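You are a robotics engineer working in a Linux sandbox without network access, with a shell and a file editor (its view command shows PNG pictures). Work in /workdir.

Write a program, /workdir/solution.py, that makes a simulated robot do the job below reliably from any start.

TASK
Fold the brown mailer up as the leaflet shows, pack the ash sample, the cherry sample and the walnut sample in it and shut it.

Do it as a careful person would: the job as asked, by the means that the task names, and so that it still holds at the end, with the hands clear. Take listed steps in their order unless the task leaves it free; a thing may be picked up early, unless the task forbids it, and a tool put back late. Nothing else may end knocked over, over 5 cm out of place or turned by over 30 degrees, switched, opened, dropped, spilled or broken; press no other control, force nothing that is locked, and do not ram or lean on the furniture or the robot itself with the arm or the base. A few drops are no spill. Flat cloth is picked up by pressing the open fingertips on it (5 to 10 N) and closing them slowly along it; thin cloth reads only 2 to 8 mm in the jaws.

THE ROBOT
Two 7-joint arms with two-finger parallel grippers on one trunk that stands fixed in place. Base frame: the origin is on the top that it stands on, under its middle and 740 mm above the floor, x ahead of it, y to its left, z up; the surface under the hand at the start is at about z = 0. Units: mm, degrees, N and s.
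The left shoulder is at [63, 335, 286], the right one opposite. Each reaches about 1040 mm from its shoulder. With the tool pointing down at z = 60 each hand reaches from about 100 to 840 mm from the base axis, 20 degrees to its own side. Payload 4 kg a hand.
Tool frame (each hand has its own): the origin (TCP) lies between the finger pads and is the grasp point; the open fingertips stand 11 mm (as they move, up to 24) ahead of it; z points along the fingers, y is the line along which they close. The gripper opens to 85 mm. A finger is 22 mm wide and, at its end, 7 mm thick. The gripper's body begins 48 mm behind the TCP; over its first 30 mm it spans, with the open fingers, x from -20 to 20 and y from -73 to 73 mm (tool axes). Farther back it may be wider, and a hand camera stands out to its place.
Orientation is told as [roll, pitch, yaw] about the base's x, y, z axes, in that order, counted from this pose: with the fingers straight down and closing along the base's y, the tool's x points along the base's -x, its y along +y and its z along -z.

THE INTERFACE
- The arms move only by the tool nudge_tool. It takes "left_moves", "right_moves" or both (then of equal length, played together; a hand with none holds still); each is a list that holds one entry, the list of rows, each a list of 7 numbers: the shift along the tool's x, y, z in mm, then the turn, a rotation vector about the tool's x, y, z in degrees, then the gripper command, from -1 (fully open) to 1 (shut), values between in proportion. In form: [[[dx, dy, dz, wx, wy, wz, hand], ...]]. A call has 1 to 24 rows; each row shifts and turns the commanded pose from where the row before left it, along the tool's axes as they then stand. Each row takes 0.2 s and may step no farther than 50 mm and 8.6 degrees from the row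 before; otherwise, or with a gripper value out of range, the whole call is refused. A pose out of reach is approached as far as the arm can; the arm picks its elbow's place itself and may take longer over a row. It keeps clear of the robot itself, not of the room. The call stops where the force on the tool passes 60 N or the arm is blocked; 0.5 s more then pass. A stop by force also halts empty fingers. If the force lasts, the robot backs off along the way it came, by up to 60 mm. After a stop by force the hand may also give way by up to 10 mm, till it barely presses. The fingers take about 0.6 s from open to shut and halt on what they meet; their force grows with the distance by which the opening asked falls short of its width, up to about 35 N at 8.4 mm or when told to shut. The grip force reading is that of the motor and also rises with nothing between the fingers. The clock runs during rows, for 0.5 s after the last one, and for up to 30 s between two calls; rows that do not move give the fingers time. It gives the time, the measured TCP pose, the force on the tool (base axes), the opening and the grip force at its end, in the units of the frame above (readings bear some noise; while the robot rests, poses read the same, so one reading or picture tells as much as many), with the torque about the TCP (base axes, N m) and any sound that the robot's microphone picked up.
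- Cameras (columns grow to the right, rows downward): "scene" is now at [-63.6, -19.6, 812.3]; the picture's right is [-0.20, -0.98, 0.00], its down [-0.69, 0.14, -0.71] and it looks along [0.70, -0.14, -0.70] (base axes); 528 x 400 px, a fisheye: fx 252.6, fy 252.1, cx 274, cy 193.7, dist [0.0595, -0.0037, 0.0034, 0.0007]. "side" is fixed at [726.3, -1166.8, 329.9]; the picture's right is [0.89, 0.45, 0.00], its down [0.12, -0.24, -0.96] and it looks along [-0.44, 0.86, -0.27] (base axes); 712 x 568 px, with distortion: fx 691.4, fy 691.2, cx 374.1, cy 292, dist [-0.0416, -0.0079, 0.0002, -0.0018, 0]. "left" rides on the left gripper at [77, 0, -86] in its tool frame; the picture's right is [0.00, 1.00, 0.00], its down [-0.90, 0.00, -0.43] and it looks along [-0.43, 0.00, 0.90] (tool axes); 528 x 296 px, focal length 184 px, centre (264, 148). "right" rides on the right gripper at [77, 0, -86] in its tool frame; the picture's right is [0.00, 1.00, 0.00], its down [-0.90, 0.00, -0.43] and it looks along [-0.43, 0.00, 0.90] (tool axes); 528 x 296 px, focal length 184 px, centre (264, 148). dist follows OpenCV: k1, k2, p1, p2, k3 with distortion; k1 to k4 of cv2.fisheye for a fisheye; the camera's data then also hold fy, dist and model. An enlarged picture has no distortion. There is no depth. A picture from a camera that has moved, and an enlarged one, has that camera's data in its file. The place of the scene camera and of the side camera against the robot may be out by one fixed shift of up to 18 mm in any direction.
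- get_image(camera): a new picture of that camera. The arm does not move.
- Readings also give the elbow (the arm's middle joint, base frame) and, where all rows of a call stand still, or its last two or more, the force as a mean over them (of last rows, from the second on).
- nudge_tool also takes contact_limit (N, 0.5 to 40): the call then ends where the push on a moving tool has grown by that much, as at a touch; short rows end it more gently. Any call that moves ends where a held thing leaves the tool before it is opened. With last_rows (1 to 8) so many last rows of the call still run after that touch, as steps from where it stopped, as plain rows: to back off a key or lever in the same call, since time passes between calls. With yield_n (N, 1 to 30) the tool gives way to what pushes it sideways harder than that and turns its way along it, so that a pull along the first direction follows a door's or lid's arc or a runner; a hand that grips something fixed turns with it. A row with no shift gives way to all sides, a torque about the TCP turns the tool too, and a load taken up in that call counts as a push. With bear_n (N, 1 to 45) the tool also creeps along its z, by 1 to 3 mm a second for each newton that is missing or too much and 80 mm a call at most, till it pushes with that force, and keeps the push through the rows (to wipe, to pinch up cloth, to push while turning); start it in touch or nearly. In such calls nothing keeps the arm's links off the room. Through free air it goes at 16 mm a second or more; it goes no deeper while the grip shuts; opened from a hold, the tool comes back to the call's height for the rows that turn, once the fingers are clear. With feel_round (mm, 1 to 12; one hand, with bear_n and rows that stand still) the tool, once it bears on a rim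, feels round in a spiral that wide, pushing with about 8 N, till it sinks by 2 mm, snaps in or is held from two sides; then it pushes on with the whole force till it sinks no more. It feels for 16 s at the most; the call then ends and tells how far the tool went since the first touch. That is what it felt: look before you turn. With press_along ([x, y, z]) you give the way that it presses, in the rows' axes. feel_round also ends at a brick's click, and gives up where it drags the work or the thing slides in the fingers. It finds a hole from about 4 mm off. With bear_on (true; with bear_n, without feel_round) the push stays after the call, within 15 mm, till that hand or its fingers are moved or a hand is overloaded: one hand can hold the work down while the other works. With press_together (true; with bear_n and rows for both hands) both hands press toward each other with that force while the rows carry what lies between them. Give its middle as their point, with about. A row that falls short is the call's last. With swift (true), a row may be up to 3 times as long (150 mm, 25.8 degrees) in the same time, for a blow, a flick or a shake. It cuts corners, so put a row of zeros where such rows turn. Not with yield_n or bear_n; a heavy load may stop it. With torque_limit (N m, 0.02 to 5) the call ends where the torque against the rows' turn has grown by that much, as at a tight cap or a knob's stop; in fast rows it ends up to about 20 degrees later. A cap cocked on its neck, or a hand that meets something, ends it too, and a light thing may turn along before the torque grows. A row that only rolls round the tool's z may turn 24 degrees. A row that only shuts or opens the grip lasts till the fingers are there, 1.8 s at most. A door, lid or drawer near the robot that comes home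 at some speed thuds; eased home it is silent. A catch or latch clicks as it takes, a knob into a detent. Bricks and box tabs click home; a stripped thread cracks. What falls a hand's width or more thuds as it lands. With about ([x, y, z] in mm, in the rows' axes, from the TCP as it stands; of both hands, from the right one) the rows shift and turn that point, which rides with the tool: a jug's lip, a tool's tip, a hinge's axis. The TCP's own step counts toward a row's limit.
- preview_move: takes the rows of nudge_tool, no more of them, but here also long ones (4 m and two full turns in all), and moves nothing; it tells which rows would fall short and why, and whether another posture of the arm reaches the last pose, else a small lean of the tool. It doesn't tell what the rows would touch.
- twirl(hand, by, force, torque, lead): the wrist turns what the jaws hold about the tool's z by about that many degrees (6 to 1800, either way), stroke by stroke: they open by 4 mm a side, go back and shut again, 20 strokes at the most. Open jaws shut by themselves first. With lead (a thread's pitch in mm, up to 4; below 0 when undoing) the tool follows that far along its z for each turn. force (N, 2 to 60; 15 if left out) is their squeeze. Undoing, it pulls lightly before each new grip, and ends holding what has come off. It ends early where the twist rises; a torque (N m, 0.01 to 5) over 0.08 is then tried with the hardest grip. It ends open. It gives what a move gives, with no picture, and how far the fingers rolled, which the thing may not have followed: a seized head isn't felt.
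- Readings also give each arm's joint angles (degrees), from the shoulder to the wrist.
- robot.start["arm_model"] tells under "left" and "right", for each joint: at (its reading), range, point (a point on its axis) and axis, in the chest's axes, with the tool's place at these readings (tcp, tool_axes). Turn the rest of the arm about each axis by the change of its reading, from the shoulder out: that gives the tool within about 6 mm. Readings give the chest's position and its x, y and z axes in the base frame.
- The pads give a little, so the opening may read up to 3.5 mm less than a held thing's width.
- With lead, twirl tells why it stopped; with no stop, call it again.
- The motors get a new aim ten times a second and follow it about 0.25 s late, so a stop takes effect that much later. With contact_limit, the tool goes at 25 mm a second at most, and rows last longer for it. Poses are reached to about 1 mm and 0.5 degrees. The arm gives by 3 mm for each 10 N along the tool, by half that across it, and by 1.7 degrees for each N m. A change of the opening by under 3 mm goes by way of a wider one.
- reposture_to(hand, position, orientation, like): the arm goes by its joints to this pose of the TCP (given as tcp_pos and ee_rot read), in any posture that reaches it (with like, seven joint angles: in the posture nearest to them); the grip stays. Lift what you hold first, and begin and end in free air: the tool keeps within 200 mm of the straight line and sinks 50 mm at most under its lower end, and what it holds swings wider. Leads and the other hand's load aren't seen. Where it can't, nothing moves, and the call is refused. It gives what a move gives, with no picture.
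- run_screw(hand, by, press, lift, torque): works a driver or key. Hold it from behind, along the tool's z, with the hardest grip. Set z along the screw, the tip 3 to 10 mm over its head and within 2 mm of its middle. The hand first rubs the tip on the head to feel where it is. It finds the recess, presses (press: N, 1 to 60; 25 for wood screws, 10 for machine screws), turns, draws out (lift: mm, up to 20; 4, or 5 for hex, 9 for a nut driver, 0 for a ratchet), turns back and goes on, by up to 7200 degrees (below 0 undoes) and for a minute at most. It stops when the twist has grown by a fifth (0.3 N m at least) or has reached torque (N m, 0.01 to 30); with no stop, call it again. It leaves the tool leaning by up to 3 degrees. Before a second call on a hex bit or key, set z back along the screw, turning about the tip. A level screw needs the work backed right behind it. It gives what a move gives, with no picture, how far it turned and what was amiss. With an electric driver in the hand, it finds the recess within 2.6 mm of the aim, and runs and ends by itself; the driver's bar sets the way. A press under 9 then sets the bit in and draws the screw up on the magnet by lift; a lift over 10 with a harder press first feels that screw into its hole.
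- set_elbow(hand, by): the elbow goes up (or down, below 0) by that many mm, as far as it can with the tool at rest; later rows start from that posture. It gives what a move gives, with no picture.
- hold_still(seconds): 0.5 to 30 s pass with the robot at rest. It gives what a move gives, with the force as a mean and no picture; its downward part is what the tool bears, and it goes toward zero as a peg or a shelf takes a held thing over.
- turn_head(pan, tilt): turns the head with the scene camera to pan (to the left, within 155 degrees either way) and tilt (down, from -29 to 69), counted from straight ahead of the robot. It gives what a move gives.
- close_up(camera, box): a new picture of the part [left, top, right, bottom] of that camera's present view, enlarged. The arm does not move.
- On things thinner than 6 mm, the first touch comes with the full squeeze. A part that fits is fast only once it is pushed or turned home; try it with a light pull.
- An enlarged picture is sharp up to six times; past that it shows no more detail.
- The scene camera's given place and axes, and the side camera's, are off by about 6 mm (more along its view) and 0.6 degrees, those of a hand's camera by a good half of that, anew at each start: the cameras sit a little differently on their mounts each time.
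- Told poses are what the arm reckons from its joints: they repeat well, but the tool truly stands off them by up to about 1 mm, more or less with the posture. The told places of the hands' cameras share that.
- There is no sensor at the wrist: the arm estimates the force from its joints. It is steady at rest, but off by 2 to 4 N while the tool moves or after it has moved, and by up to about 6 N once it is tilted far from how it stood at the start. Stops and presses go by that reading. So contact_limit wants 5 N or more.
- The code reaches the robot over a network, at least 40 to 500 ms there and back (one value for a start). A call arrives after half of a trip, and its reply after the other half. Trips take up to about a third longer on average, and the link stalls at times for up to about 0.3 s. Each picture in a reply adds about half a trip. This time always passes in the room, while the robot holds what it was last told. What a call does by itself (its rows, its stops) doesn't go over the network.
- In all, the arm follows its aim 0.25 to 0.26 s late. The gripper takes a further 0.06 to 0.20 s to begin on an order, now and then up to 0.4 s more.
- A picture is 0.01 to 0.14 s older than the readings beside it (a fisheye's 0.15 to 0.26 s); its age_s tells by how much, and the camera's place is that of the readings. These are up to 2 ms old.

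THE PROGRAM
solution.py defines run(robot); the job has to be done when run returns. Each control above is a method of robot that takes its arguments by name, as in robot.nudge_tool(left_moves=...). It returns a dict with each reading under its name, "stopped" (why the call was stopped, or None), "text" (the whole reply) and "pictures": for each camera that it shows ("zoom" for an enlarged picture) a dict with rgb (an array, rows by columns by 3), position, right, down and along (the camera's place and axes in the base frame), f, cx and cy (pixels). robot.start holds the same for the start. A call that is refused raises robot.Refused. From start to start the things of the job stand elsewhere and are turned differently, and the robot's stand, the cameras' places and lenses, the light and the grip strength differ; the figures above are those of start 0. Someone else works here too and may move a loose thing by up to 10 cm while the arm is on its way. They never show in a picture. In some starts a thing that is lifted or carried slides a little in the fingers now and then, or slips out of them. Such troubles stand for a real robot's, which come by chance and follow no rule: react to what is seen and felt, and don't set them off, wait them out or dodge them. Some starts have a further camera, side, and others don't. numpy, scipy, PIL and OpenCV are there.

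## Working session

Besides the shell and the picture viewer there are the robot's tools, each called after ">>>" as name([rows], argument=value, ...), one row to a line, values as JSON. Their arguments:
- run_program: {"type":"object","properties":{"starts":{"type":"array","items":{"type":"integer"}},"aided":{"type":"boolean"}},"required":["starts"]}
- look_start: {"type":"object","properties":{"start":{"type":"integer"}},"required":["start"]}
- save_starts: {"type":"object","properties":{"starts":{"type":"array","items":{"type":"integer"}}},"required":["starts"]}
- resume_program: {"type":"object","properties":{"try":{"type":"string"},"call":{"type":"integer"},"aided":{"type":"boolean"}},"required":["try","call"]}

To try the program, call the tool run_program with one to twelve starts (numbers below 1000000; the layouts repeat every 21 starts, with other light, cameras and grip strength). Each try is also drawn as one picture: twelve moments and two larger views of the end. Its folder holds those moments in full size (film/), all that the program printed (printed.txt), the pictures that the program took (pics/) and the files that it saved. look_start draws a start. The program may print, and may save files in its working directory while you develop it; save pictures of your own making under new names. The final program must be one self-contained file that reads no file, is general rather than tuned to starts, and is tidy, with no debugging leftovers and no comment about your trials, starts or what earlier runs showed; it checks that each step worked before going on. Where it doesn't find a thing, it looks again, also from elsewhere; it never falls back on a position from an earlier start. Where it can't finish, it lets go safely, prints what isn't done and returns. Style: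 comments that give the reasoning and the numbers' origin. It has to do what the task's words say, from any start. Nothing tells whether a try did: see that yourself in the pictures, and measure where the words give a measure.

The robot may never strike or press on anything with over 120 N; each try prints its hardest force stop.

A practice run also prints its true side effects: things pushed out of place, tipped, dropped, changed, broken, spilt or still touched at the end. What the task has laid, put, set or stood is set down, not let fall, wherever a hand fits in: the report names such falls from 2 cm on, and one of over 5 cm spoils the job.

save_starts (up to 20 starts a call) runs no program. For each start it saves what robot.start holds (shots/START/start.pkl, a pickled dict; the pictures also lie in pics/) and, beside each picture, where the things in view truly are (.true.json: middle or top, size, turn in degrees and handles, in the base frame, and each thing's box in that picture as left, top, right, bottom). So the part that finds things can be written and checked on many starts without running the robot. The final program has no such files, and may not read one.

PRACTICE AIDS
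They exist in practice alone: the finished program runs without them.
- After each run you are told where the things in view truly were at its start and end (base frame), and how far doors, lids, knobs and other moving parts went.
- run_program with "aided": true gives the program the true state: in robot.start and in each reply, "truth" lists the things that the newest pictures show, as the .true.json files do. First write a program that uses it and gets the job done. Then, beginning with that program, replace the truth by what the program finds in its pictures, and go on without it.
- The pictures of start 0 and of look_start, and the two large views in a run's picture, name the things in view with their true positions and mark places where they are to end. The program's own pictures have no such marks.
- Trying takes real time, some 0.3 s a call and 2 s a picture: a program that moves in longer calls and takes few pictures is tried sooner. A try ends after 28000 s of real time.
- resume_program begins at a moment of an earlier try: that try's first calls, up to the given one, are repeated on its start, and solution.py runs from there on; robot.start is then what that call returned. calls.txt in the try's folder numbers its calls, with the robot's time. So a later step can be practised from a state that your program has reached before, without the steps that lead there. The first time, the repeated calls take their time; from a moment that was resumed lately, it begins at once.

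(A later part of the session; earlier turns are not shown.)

```bash
cd /workdir && ls dev runs | head -100
```

```text
dev:
a_geom.py
b_arm.py
c_blank.py
coll.py
d_steer.py
e1.py
e10.py
e11.py
e12.py
e13.py
e14.py
e15.py
e16.py
e17.py
e18.py
e19.py
e2.py
e20.py
e3.py
e4.py
e5.py
e6.py
e7.py
e8.py
e9.py
f_prim.py
g_fold.py
h_model.py
kin0.py
lib0.py
ov.py
p1.py
p2.py
p3.py
p4.py
pre.py
prim0.py
util.py
z_dev.py

runs:
002_start0
003_start2
004_start4
005_start25
005_start4
005_start46
006_start25
006_start4
007_start17
008_start17
009_start17
010_start17
011_start17
012_start17
013_start17
014_start17
015_start1
016_start17
017_start17
018_start17
019_start17
020_start17
021_start17
022_start17
023_start17
024_start17
025_start17
026_start17
027_start17
028_start17
029_start17
030_start17
031_start17
032_start17
033_start17
034_start17
035_start17
036_start17
037_start17
```

```bash
cd /workdir && cat dev/a_geom.py dev/b_arm.py dev/c_blank.py dev/h_model.py
```

```text
import math
import re

import numpy as np
import cv2
from scipy.spatial.transform import Rotation

# ---------------------------------------------------------------- geometry

HANDS = ("left", "right")
UP = np.array([0., 0., 1.])
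FINGERS_DOWN = np.diag([-1., 1., -1.])    # the tool's axes at [0, 0, 0]


def vec(*a):
    return np.array(a, float)


def unit(v):
    return np.asarray(v, float) / (np.linalg.norm(v) + 1e-12)


def cos(deg):
    return np.cos(np.radians(deg))


def sin(deg):
    return np.sin(np.radians(deg))


def wrap(deg):
    return (deg + 180) % 360 - 180


def heading(v):
    return np.degrees(np.arctan2(v[1], v[0]))


def toward(deg):
    return vec(cos(deg), sin(deg), 0)


def turn(axis, deg):
    return Rotation.from_rotvec(unit(axis) * np.radians(deg)).as_matrix()


def angle_between(R0, R1):
    return np.degrees(Rotation.from_matrix(R0.T @ R1).magnitude())


def tool(camera_side, lean_to=UP, lean=0):
    """Fingers down, camera toward `camera_side`; then the wrist is leant toward `lean_to`."""
    x = unit(camera_side)
    R = np.column_stack([x, np.cross(-UP, x), -UP])
    return turn(np.cross(UP, lean_to), lean) @ R if lean else R


class Frame:
    """A place and a heading on the table."""

    def __init__(self, centre, yaw):
        self.c, self.yaw, self.M = vec(centre[0], centre[1], 0), float(wrap(yaw)), turn(UP, yaw)
        self.U, self.V = self.M.T[:2]

    def __call__(self, u, v, z=0):
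        return self.c + self.M @ vec(u, v, z)

    def out(self, points):
        return self.c + np.asarray(points, float) @ self.M.T

    def local(self, points):
        return (np.asarray(points, float) - self.c) @ self.M


# The table runs obliquely past the robot: these point to its back and along it to the right.
BACK, ALONG = toward(45), toward(-45)


def st(back, along):
    return back * BACK + along * ALONG


# ---------------------------------------------------------------- the arms

# Shoulder, link lengths and joint senses are read off robot.start["arm_model"].
SHOULDER = {"left": vec(60, 330, 286), "right": vec(60, -330, 286)}
SENSE = {"left": vec(-1, 1, 1, 1, 1, 1, 1), "right": vec(1, 1, -1, 1, -1, 1, -1)}
RANGE = np.array([[-175, 175], [-126, 126], [-175, 175], [2, 145], [-175, 175], [-117, 117], [-175, 175]])
UPPER_ARM, FOREARM, WRIST_TO_TCP = 420.8, 314.4, 309.5
TIP = 23.8    # the shut fingertips stand this far ahead of the TCP


def arm_points(hand, p, R, swivel=0):
    """Shoulder, elbow and wrist for a tool pose (swivel 0: elbow at its highest), or None."""
    S, W = SHOULDER[hand], p - WRIST_TO_TCP * R[:, 2]
    d = np.linalg.norm(W - S)
    if not 245 < d < UPPER_ARM + FOREARM - 1:    # 245: the elbow's limit of 145 degrees
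        return None
    n = (W - S) / d
    along = (UPPER_ARM ** 2 - FOREARM ** 2 + d * d) / (2 * d)
    return S, S + along * n + np.sqrt(UPPER_ARM ** 2 - along ** 2) * (turn(n, swivel) @ unit(UP - n * n[2])), W


def joints(hand, p, R, swivel=0, flip=False):
    """Joint angles for a tool pose, or None where it is out of reach."""
    points = arm_points(hand, p, R, swivel)
    if points is None:
        return None
    S, E, W = points
    q, M = [], np.eye(3)
    for link, flipped in ((E - S, False), (W - E, False), (R[:, 2], flip)):
        d = M.T @ unit(link)
        roll, bend = heading(d), np.degrees(np.arccos(np.clip(d[2], -1, 1)))
        q += [roll + 180, -bend] if flipped else [roll, bend]
        M = M @ turn(UP, q[-2]) @ turn([0, 1, 0], q[-1])
    return wrap(vec(*q, heading(-M.T @ R[:, 0])) * SENSE[hand])


def spare(q):
    """Degrees left to the nearest joint limit."""
    return -99. if q is None else float(np.minimum(q - RANGE[:, 0], RANGE[:, 1] - q).min())


class Trouble(Exception):
    """A step did not come out as it should."""


class Rig:
    """Moves the hands through poses given in the base frame, and checks that they got there."""

    def __init__(self, robot):
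        self.robot, self.now, self.heard, self.carrying = robot, robot.start, 0, False
        self.aim = {h: self.pose(h) for h in HANDS}    # rows count from the commanded pose
        self.opening = {h: float(np.clip(self.width(h), 0, 85)) for h in HANDS}

    def pose(self, hand):
        R = Rotation.from_euler("xyz", self.now[hand + "_ee_rot"], degrees=True).as_matrix()
        return vec(*self.now[hand + "_tcp_pos"]), R @ FINGERS_DOWN

    def force(self, hand):
        return vec(*self.now[hand + "_wrist_force"])

    def width(self, hand):
        return self.now[hand + "_gripper_width"]

    def call(self, control, **arguments):
        reply = getattr(self.robot, control)(**arguments)
        if "left_tcp_pos" in reply:
            self.now = reply
        return reply

    def rows(self, ways, step, swing):
        """Rows for one or both hands. A way is a list of (position, axes[, opening])."""
        rows, stage = {h: [] for h in ways}, []
        state = {h: (*self.aim[h], self.opening[h]) for h in ways}
        for i in range(max(map(len, ways.values()))):
            goals, count = {}, 1
            for h, way in ways.items():
                p, R, *w = way[min(i, len(way) - 1)]
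                goals[h] = (p, R, w[0] if w else state[h][2])
                count = max(count, np.linalg.norm(p - state[h][0]) / step, angle_between(state[h][1], R) / swing)
            count = int(np.ceil(count - 1e-6))
            stage += [i] * count
            for h, (p, R, w) in goals.items():
                p0, axes, w0 = state[h]
                spin = Rotation.from_matrix(axes.T @ R).as_rotvec() / count
                for k in range(1, count + 1):
                    grip = np.clip(1 - (w0 + (w - w0) * k / count) / 42.5, -1, 1)
                    rows[h].append([float(x) for x in (*axes.T @ (p - p0) / count, *np.degrees(spin), grip)])
                    axes = axes @ Rotation.from_rotvec(spin).as_matrix()
                state[h] = (p, R, w)
        return rows, stage, state

    def move(self, ways, step=40, swing=8, rest=0, **options):
        """Plays the ways together. Returns True where a contact_limit ended the move."""
        rows, stage, goal = self.rows(ways, step, swing)
        for h in rows:
            rows[h] += [[0.] * 6 + rows[h][-1][6:]] * rest
        for first in range(0, len(next(iter(rows.values()))), 24):
            reply = self.call("nudge_tool", **{h + "_moves": [r[first:first + 24]] for h, r in rows.items()}, **options)
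            self.heard += reply["text"].count("click")
            short = "out of reach" in reply["text"]
            if "left the tool" in (reply["stopped"] or "") and not self.carrying:
                # Card that gives way between the fingers is taken for a slip: go on from there.
                row = first + int(re.search(r"row (\d+)", reply["stopped"])[1])
                for h in ways:
                    self.aim[h], self.opening[h] = self.pose(h), 42.5 * (1 - rows[h][row - 1][6])
                done = stage[min(row, len(stage)) - 1]
                return self.move({h: way[min(done, len(way) - 1):] for h, way in ways.items()}, step, swing, rest, **options)
            if reply["stopped"] or short:
                for h in ways:
                    p = self.pose(h)[0]
                    if "as far along" in (reply["stopped"] or "") and len(ways[h]) == 1:
                        line = unit(goal[h][0] - self.aim[h][0])    # the aim stays on the rows' line
                        self.aim[h] = (self.aim[h][0] + line * ((p - self.aim[h][0]) @ line), goal[h][1])
                    else:
                        self.aim[h] = self.pose(h)
                    self.opening[h] = goal[h][2]
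                if "contact_limit" in options and not short:
                    return True
                raise Trouble("the %s hand stopped short: %s" % (" and ".join(ways), reply["stopped"] or "out of reach"))
        for h in ways:
            self.aim[h], self.opening[h] = goal[h][:2], goal[h][2]
        return False

    def to(self, hand, p, R=None, opening=None, **options):
        R = self.aim[hand][1] if R is None else R
        return self.move({hand: [(p, R, self.opening[hand] if opening is None else opening)]}, **options)

    def by(self, hand, shift, **options):
        return self.to(hand, self.aim[hand][0] + shift, **options)

    def grip(self, hand, opening):
        self.to(hand, self.aim[hand][0], opening=opening)

    def posture(self, hand, p, R, swivel=0):
        """Goes by the joints, into the posture with the elbow up and the most room to the limits."""
        like = max((joints(hand, p, R, swivel, flip) for flip in (False, True)), key=spare)
        if like is None:
            raise Trouble("a pose of the %s hand is out of reach" % hand)
        self.call("reposture_to", hand=hand, position=p.tolist(), like=like.tolist(),
                  orientation=Rotation.from_matrix(R @ FINGERS_DOWN).as_euler("xyz", degrees=True).tolist())
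        there = self.pose(hand)
        if np.linalg.norm(there[0] - p) > 5 or angle_between(there[1], R) > 3:
            self.aim[hand] = there
            raise Trouble("the %s arm did not reach its posture" % hand)
        self.aim[hand] = (p, R)


# ---------------------------------------------------------------- the mailer

# The mailer's own frame: u along its base, v toward the lid, origin under the base's middle.
# All measures were taken from enlarged pictures of the blank. The card is 3 thick.
HALF_OUTLINE = vec((0, -129.5), (101, -129.5), (133, -125), (157, -112), (157, -62), (173, -62), (179, -59),
                   (245, -55), (245, 55), (179, 59), (173, 62), (157, 62), (157, 112), (133, 125), (101, 127.5),
                   (101, 134), (110, 137), (125, 149), (140, 167), (152, 185), (152, 223), (93, 244.5),
                   (89, 251), (89, 295), (84, 306), (72, 311.5))
OUTLINE = np.vstack([HALF_OUTLINE, HALF_OUTLINE[:0:-1] * [-1, 1]])

# Where it is folded: both hands reach all of it, and the lid's wings clear the right arm's foot.
STATION = Frame(st(30, 440), 150)
MAST = vec(-5, 0, 0)


def densely(outline, gap):
    ends = zip(outline, np.roll(outline, -1, 0))
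    return np.vstack([np.linspace(a, b, int(np.linalg.norm(b - a) / gap) + 1, endpoint=False) for a, b in ends])


def off_segment(P, A, B):
    """Distance of the points P from the segments A-B."""
    k = np.clip(((P - A) * (B - A)).sum(-1) / ((B - A) ** 2).sum(-1), 0, 1)
    return np.linalg.norm(P - A - k[..., None] * (B - A), axis=-1)


def panels():
    """{name: (parent, a point on its crease, the crease's axis, outline)}, all as they lie in the blank."""
    def band(half, near, far):
        return [(-half, near), (half, near), (half, far), (-half, far)]

    X, Y = vec(1, 0, 0), vec(0, 1, 0)
    tree = {"base": (None, (0, 0), X, band(103, -61.5, 61.5)),
            "front": ("base", (0, -61.5), -X, band(100, -61.5, -129.5)),
            "back": ("base", (0, 61.5), X, band(100, 61.5, 130.8)),
            "lid": ("back", (0, 130.8), X, band(91.3, 130.8, 250.4)),
            "tuck": ("lid", (0, 250.4), X, [(-89, 250.4), (89, 250.4), (89, 295), (84, 306), (72, 311.5),
                                            (-72, 311.5), (-84, 306), (-89, 295)])}
    ear = vec((100, 63.5), (153, 63.5), (157, 67), (157, 112), (133, 125), (100, 127.5))
    for side in (1, -1):
        for name, parent, outline in (
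                ("front ear", "front", ear * [1, -1]), ("back ear", "back", ear),
                ("wing", "lid", [(91.3, 132), (110, 137), (125, 149), (140, 167), (152, 185), (152, 223), (91.3, 245)]),
                ("outer", "base", [(103, -62), (172.2, -62), (172.2, 62), (103, 62)]),
                ("top", ("outer", side), [(172.2, -62), (179.4, -59), (179.4, 59), (172.2, 62)]),
                ("inner", ("top", side), [(179.4, -59), (245, -55), (245, 55), (179.4, 59)])):
            outline = np.multiply(outline, [side, 1])
            tree[name, side] = (parent, outline[0], -side * Y, outline)
    return {name: (parent, vec(*point, 1.5), axis, np.array([(*p, 1.5) for p in outline]))
            for name, (parent, point, axis, outline) in tree.items()}


PANELS = panels()


def folded(frame, angles):
    """{name: (R, t)} that take each panel from the blank to its place in the room."""
    places = {None: (frame.M, frame.c)}
    for name, (parent, point, axis, _) in PANELS.items():
        (R, t), bend = places[parent], turn(axis, angles.get(name, 0))
        places[name] = (R @ bend, t + R @ (point - bend @ point))
    del places[None]
    return places
```

```bash
cd /workdir && cat dev/f_prim.py dev/g_fold.py dev/e18.py dev/e20.py dev/z_dev.py
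```

```text
# ---------------------------------------------------------------- folding: the single moves

# Corners of the two shut fingertips, from the middle of their end face (tool axes).
TIP_CORNERS = np.array([(a * x, b * y, z) for x, y, z in ((9, 6.5, 0), (11, 6.5, -3), (8, 12.6, -7))
                        for a in (1, -1) for b in (1, -1)])


def ahead(opening):
    """How far the tips stand ahead of the TCP: they swing on 57 mm links (11 open, 23.8 shut)."""
    return np.sqrt(57.15 ** 2 - (opening / 2 - 6.2) ** 2) - 33


def pad_at(P, out, camera_side, lean, opening):
    """The pose that puts the end of the outer finger's pad at P; the fingers part along `out`."""
    R = tool(camera_side, out, lean)
    return P - R @ vec(0, np.sign(R[:, 1] @ out) * opening / 2, ahead(opening)), R, opening


class Crease:
    """A point on a crease, the way its panel lies when flat, and the way it rises."""

    def __init__(self, point, flat, rise=UP):
        self.point, self.flat, self.rise = point, flat, rise

    def way(self, angle):
        return self.flat * cos(angle) + self.rise * sin(angle)

    def push(self, angle, radius, R):
        """The pose in which the shut tips touch the panel's outer face."""
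        normal = self.way(angle + 90)
        tip = self.point + radius * self.way(angle) - (1.5 + (TIP_CORNERS @ R.T @ normal).max()) * normal
        return tip - TIP * R[:, 2], R, 0

    def angle(self, p, R):
        """The panel's angle while the shut tips push it."""
        angles = np.arange(0, 180, .25)
        gaps = [abs((self.push(a, 0, R)[0] - p) @ self.way(a + 90)) for a in angles]
        return angles[np.argmin(gaps)]


def hold_down(rig, hand, P, R, over, force=30):
    """Presses the shut tips on the card at P, coming down from `over` mm above."""
    p = tips_at(P, R)[0]
    rig.move({hand: [(p + over * UP, R, 0), (p + 12 * UP, R)]})
    rig.to(hand, p - 2 * UP, step=6)
    rig.call("nudge_tool", **{hand + "_moves": [[[0, 0, 0, 0, 0, 0, 1]] * 4]},
             bear_n=force, bear_on=True, press_along=(R.T @ -UP).tolist())


def lift_off(rig, hand, height, way=UP):
    rig.by(hand, 25 * way)
    rig.aim[hand] = rig.pose(hand)    # the press had shifted the aim
    rig.by(hand, (height - 25) * way)


def pry(rig, hand, crease, length, camera_side, angle, squeeze=10):
    """Lifts a flat panel by friction on its cut edge; no fingertip can get under it.
    It takes 5 N on the edge, that is 4.5 mm of the arm's give; 7 mm leaves a margin."""
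    def at(r, z):    # leant by 6 degrees, the inner finger clears the card
        return pad_at(crease.point * [1, 1, 0] + crease.flat * r + z * UP, crease.flat, camera_side, 6, 50)

    def give(along):
        return (rig.pose(hand)[0] - rig.aim[hand][0]) @ along

    rig.move({hand: [at(length + 10, 45), at(length + 10, 6), at(length + 7, 2)]})
    r = length - squeeze
    rig.move({hand: [at(length + 5, -1.5), at(r, -1.5)]}, step=4)
    for _ in range(3):
        if give(crease.flat) > squeeze - 1.5:
            break
        r -= squeeze - give(crease.flat)
        rig.move({hand: [at(r, -1.5)]}, step=4)
    shift = r + squeeze - length
    rig.say(f'edge give {give(crease.flat):.1f} shift {shift:.1f}', [hand]) #dev
    radius = lambda a: length - np.interp(a, (25, 60), (squeeze, 5))    # less squeeze as the pad comes to bear the panel
    rig.move({hand: [at(shift + radius(a) * cos(a), radius(a) * sin(a)) for a in np.arange(0, angle + 1, 5)]}, rest=5)
    rig.say(f'lifted give {give(crease.way(angle)):.1f}', [hand]) #dev
    top = (length + 4) * sin(angle)
    return at, top


def sweep(rig, hand, crease, radius, first, last, R, sink=0):
    """Pushes a panel round its crease and holds it there while the crease takes its set."""
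    axes = R if callable(R) else lambda a: R

    def at(a):
        p, R, w = crease.push(a, radius, axes(min(a, last)))
        return p - sink * (a - first) / (last - first) * UP, R, w

    rig.move({hand: [at(a) for a in np.linspace(first, last, int((last - first) / 10) + 2)]}, step=20)
    aim = last
    for _ in range(3):    # the arm gives
        short = last - crease.angle(*rig.pose(hand))
        rig.say(f'short {short:.1f}', [hand]) #dev
        if short < 1.5 or aim > last + 15:
            break
        aim += short
        rig.move({hand: [at(aim)]})
    rig.call("hold_still", seconds=9)
    return at
# ---------------------------------------------------------------- folding: walls, ears and sides

def scoop(rig, hand, crease, camera_side, start, radii, last, lean):
    """Raises a whole chain of panels with the open pad, from under its pried-up end."""
    def at(a, r, lean_now=None):
        return pad_at(crease.point + r * crease.way(a), crease.flat, camera_side,
                      lean - a / 4 if lean_now is None else lean_now, 50)

    def low(r, z):
        return pad_at(crease.point * [1, 1, 0] + r * crease.flat + z * UP, crease.flat, camera_side, lean, 50)

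    rig.move({hand: [low(start + 15, 45), low(start + 10, 8)]})
    rig.move({hand: [low(radii[0], 8)] + [at(a, np.interp(a, (10, last), radii)) for a in np.linspace(10, last, 12)]},
             step=20, rest=5)
    return at


def front_wall(rig, B):
    U, V, hand = B.U, B.V, "left"
    lk = lambda t: rig.look(t, at=(0, 0, 60), half=200) #dev
    rig.expect(['front']) #dev
    hold_down(rig, "right", B(-75, 50, 3), tool(-U, V, 20), 70)
    rig.to(hand, B(120, -140, 100))
    at, top = pry(rig, hand, Crease(B(-70, -61.5, 1.5), -V), 68, -U, 80)
    rig.move({hand: [at(25, top), at(75, top + 10)]})
    crease, R = Crease(B(55, -61.5, 1.5), -V), tool(-U, -V, 15)
    rig.move({hand: [(B(55, -150, 105), R, 0), crease.push(20, 82, R)]})
    sweep(rig, hand, crease, 52, 25, 146, R)
    lk('front') #dev
    rig.move({hand: [crease.push(a, 56, R) for a in range(135, 65, -13)] + [(B(55, -110, 130), R)]})
    lift_off(rig, "right", 100)
    lk('free') #dev


def back_wall(rig, B):
    U, V, hand = B.U, B.V, "right"
    lk = lambda t: rig.look(t, at=(0, 90, 100), half=260) #dev
    rig.expect(['back','lid','tuck',('wing',1),('wing',-1)],angles={'front':90,('front ear',1):-22,('front ear',-1):-22}) #dev
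    rig.to(hand, B(-70, 290, 110))
    hold_down(rig, "left", B(-50, -20, 3), tool(-V, -V, 9), 110)
    at, top = pry(rig, hand, Crease(B(-55, 250.4, 1.5), V), 61, -U, 70, squeeze=7)
    rig.move({hand: [at(30, top), at(80, top)]})
    crease = Crease(B(-60, 61.5, 1.5), V)
    at = scoop(rig, hand, crease, -U, 250, (212, 200), 85, 45)

    def R(a):
        return tool(-U, V, 55 - max(a - 30, 0) / 12)

    rig.move({hand: [at(70, 215), at(55, 245), at(42, 285, 45), crease.push(22, 285, R(0)), crease.push(12, 200, R(0))]})
    rig.move({hand: [crease.push(18, 110, R(0)), crease.push(32, 62, R(0))]}, step=25)
    crease = Crease(B(-70, 61.5, 1.5), V)
    sweep(rig, hand, crease, 52, 42, 151, R)
    lk('back') #dev
    rig.move({hand: [crease.push(a, 55, R(a)) for a in range(135, 55, -13)] + [crease.push(15, 170, R(0))]})
    rig.expect(angles={'back':84,'lid':-39,'tuck':26,('back ear',1):-31,('back ear',-1):-31}) #dev
    lk('free') #dev


def ear(rig, hand, B, side, end):
    out, inward = side * B.U, -end * B.V
    lk = lambda t: rig.look(t, at=(side * 110, 0, 60), half=190) #dev
    name = ("back ear" if end > 0 else "front ear", side); rig.expect([name]) #dev
    crease = Crease(B(side * 100, end * 62.3, 32), out, inward)

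    def R(a):
        slant = np.interp(a, (50, 150), (5, 38 if end > 0 else 17))
        way = out * cos(slant) + inward * sin(slant)
        roll = 0 if end > 0 else np.interp(a, (20, 110), (0, 90))
        return tool(turn(UP, -side * roll) @ way, way, np.interp(a, (100, 150), (44, 36)))

    def fork(a, r):
        across = R(0)[:, 1] * np.sign(R(0)[:, 1] @ inward)
        return crease.point + r * crease.way(a) + (max(a, 0) / 7 - 15) * UP + 23 * across - ahead(50) * R(0)[:, 2], R(0), 50

    def outside(pose, far, up=0):
        return (pose[0] + far * out + up * UP, *pose[1:])

    rig.move({hand: [outside(fork(-47, 56), 75, 30), outside(fork(-47, 56), 40), fork(-47, 56)]})
    rig.move({hand: [fork(a, 46) for a in range(-30, 61, 15)]}, rest=5)
    rig.move({hand: [fork(35, 48), outside(fork(20, 48), 50), outside(crease.push(0, 48, R(0)), 45), crease.push(0, 48, R(0))]})
    lk('behind') #dev
    at = sweep(rig, hand, crease, 44, 10, 154, R, sink=14)
    lk('ear') #dev
    rig.move({hand: [at(a) for a in range(140, 70, -13)] + [outside(at(75), 85, 20)]})
    rig.expect(angles={name: 90}) #dev
    lk('free') #dev


def on_side(raised, curled, reach):
    """(inward, up) of the point on the inner wall's outer face that lies `reach` from its crease,
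    while the outer wall is `raised` and the two creases of the top are `curled` in all."""
    parts = ((69.2, raised), (7.2, raised + curled / 2), (reach, raised + curled), (1.5, raised + curled - 90))
    return vec(0, 1.5) + sum(length * vec(-cos(a), sin(a)) for length, a in parts)


def side_wall(rig, hand, B, side):
    out, camera_side = side * B.U, -B.V
    lk = lambda t: rig.look(t, at=(side * 110, 0, 60), half=170) #dev
    rig.expect([(n,side) for n in('outer','top','inner')]) #dev
    at, top = pry(rig, hand, Crease(B(side * 175.8, 0, 1.5), out), 69, camera_side, 72, squeeze=8)
    rig.move({hand: [at(32, top), at(90, top)]})
    lk('pried') #dev

    def outer(point, lean, opening=50):
        return pad_at(B(side * (103 - point[0]), 0, point[1]), out, camera_side, lean, opening)

    def inner(point, lean, opening=50):
        return outer(point - opening * vec(cos(lean), sin(lean)), lean, opening)

    rig.move({hand: [outer((-165, 45), 30), outer((-150, 14), 34)]})
    curl = [outer(on_side(raised, 40 + .73 * raised, 31), 36 - raised / 4) for raised in np.linspace(10, 76, 9)]
    rig.move({hand: [outer((-112, 14), 36)] + curl}, step=20, rest=10)
    lk('scooped') #dev
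    rig.move({hand: curl[:2:-1] + [outer((-85, 80), 20), outer((-85, 135), 20), inner((-115, 145), 25), inner((-100, 84), 38)]})
    lk('outside') #dev
    rig.move({hand: [inner(on_side(raised, raised + 10, 31), 42) for raised in range(25, 76, 10)]}, step=15)
    lk('up') #dev
    for way in ([(82, 92, 49), (90, 100, 46)], [(90, 115, 44), (90, 130, 43), (90, 145, 41)]):
        poses = []
        for raised, curled, height in way:
            low = vec(-1.5 - height * cos(raised), height)
            across = on_side(raised, curled, 31) - low
            poses.append(outer(low, heading(across), np.linalg.norm(across)))
        rig.move({hand: poses}, step=10, swing=5)
        lk(f'roll{curled}'); rig.say('roll', [hand]) #dev
    rig.move({hand: [outer((-1.5, 36), 0, 22), outer((-1.5, 30), 0, 18), outer((-1.5, 30), 0, 10)]}, step=5)
    rig.grip(hand, 0)
    rig.expect(angles={(n,side):90 for n in('outer','top','inner')}) #dev
    lk('pinch'); rig.say('pinch', [hand]) #dev


def main(b):
    B=b.truebox(STATION)
    b.move({'right':[(b.aim['right'][0]+30*UP,tool(-B.U),0),(B(-75,120,110),tool(-B.U))]})
    front_wall(b,B); B=b.truebox(); back_wall(b,B); B=b.truebox()
    lift_off(b,'left',25); hold_down(b,'left',B(65,-5,3),tool(-B.V,-B.V,8),22)
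    b.to('right',B(-260,200,80)); b.look('moved'); b.say('EARS')
    ear(b,'right',B,-1,1); ear(b,'right',B,-1,-1); b.say('SIDE')
    side_wall(b,'right',b.truebox(),-1)
    b.grip('right',30); b.by('right',80*UP); b.look('free')
def main(b):
    mock=type(b.robot).__name__=='Mock'
    if mock:
        B=b.truebox(STATION); b.posture('left',tips_at(B(65,-5,3),tool(-B.V,-B.V,8))[0],tool(-B.V,-B.V,8)); b.grip('left',0); b.posture('right',B(-99.4,0,54),tool(-B.V)); b.grip('right',10)
        b.expect(angles={'front':82,('front ear',1):-22,'back':82,'lid':-39,'tuck':26,('back ear',1):-31,**{(n,-1):90 for n in('outer','top','inner','front ear','back ear')}},skip=[(n,-1) for n in('outer','top','inner','front ear','back ear')])
    B=b.truebox(STATION); side=-1; lk=lambda t:b.look(t,at=(-90,0,80),half=170)
    R=tool(-B.V,-B.V,25)
    b.grip('right',16); b.to('right',B(side*99.4,-14,30)-TIP*R[:,2],R,step=8,swing=4); b.grip('right',7.5); lk('pinch'); b.say('pinch')
    lift_off(b,'left',90)
    R=tool(-B.V,-side*B.U,42); p=tips_at(B(side*97,42,76),R)[0]
    b.move({'left':[(p+90*B.U+30*UP,R),(p+14*UP,R)]}); b.say('over'); lk('over')
    b.to('left',p-UP,step=4)
    for f in (15,28):
        b.call("nudge_tool",left_moves=[[[0,0,0,0,0,0,1]]*6],bear_n=f,bear_on=True,press_along=(R.T@-UP).tolist()); b.say('press'); lk('press')
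    b.grip('right',0); b.say('shut'); lk('shut')
    b.grip('right',30); b.say('open'); lk('open')
    lift_off(b,'left',30); b.by('left',90*B.U); b.by('right',60*UP); lk('free')
import os, traceback, builtins
from PIL import Image
def variant():
    for k in range(100):
        try: os.close(os.open(f'/tmp/var_{RUNID}_{k}',os.O_CREAT|os.O_EXCL)); return k
        except FileExistsError: pass
def print(*a):
    with open('log.txt','a') as f: f.write(' '.join(str(x) for x in a)+'\n')
def dproject(cam,P):
    d=np.asarray(P,float)-np.array(cam['position'])
    x=d@np.array(cam['right']); y=d@np.array(cam['down']); z=d@np.array(cam['along'])
    a,b=x/z,y/z
    if cam.get('model')=='fisheye':
        r=np.hypot(x,y)+1e-9; th=np.arctan2(r,z); k=cam['dist']
        td=th*(1+k[0]*th**2+k[1]*th**4+k[2]*th**6+k[3]*th**8)
        a,b=x/r*td,y/r*td
    return cam['cx']+cam['f']*a,cam['cy']+cam.get('fy',cam['f'])*b
class Dev(Rig):
    def __init__(s,robot):
        s.truth={}; s.n=0; s.cams={}; s.B=None; s.ncall=0
        super().__init__(robot); s.note(robot.start)
    def note(s,r):
        if r.get('truth'): s.fresh=[t['name'] for t in r['truth']]
        for t in (r.get('truth') or []): s.truth[t['name']]=t
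    def call(s,control,**a):
        r=super().call(control,**a); s.note(r); s.ncall+=1
        for l in r['text'].split('\n'):
            if any(w in l.lower() for w in('click','thud','sound','crack','hear')): print('   SOUND',l[:150])
        return r
    def say(s,tag,hands=HANDS,q=False):
        f=lambda v:' '.join(f'{x:.1f}' for x in v)
        B=s.B or Frame((0,0),0)
        print(tag,f"#{s.ncall} t{s.now['clock']:.0f}",' | '.join(f"{h[0]} {f(B.local(s.pose(h)[0]))} F {f(s.force(h)@B.M)} w{s.width(h):.0f}"+(f" q{np.round(s.now[h+'_joint angles']).astype(int).tolist()}" if q else '') for h in hands))
    def save(s,c,tag):
        s.n+=1
        im=c['rgb'].copy(); cv2.putText(im,tag,(4,16),0,.55,(255,255,0),2)
        Image.fromarray(im).save(f's{s.n:02d}_{tag}.png')
        import pickle; pickle.dump(dict(cam={k:v for k,v in c.items() if k!='rgb'},poses={h:(*s.pose(h),s.width(h)) for h in HANDS},truth=dict(s.truth)),open(f's{s.n:02d}_{tag}.pkl','wb'))
    def pic(s,cam,tag=None):
        c=s.call('get_image',camera=cam)['pictures'][cam]
        if tag: s.save(c,tag)
        return c
    def look(s,tag,at=(0,0,60),half=260,cam='side'):
        if cam not in s.cams: s.cams[cam]=s.robot.start.get('pictures',{}).get(cam) or s.pic(cam)
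        c=s.cams[cam]; P=s.B(*at)
        u,v=dproject(c,P); k=c['f']*half/np.linalg.norm(P-c['position'])
        H,W=c['rgb'].shape[:2]
        box=[int(max(0,u-k)),int(max(0,v-k*H/W)),int(min(W,u+k)),int(min(H,v+k*H/W))]
        z=s.call('close_up',camera=cam,box=box)['pictures']['zoom']
        s.save(z,tag); s.angles(tag)
    def angles(s,tag=''):
        if 'brown mailer' not in s.truth: return
        ab=lambda n:''.join(w[0].upper() if w in('left','right') else w[:3] for w in n.split()[2:] if w not in('wall','flap'))
        m=s.truth['brown mailer']; d=s.B.local(vec(*m['centre']))
        print('  >',tag,' '.join(f"{ab(n)}={t['now']:.0f}"+('' if n in s.fresh else '?') for n,t in s.truth.items() if 'now' in t and abs(t['now'])>1.5),f"| box {d[0]:.0f} {d[1]:.0f} {d[2]:.0f} yaw {wrap(m['yaw']-s.B.yaw):.0f} tilt {m['tilt']}")
    def expect(s,skip=(),**a):
        if type(s.robot).__name__=='Mock': s.robot.expect(skip,a)
    def truebox(s,expect=None):
        if expect is not None:
            s.B=expect
            if type(s.robot).__name__=='Mock': s.robot.setbox(expect)
            s.look('box')
        t=s.truth['brown mailer']; s.B=Frame(t['centre'],t['yaw']); return s.B
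def run(robot):
    try: main(Dev(robot))
    except Exception: print(traceback.format_exc()[-900:])
np.set_printoptions(precision=1,suppress=True)
```

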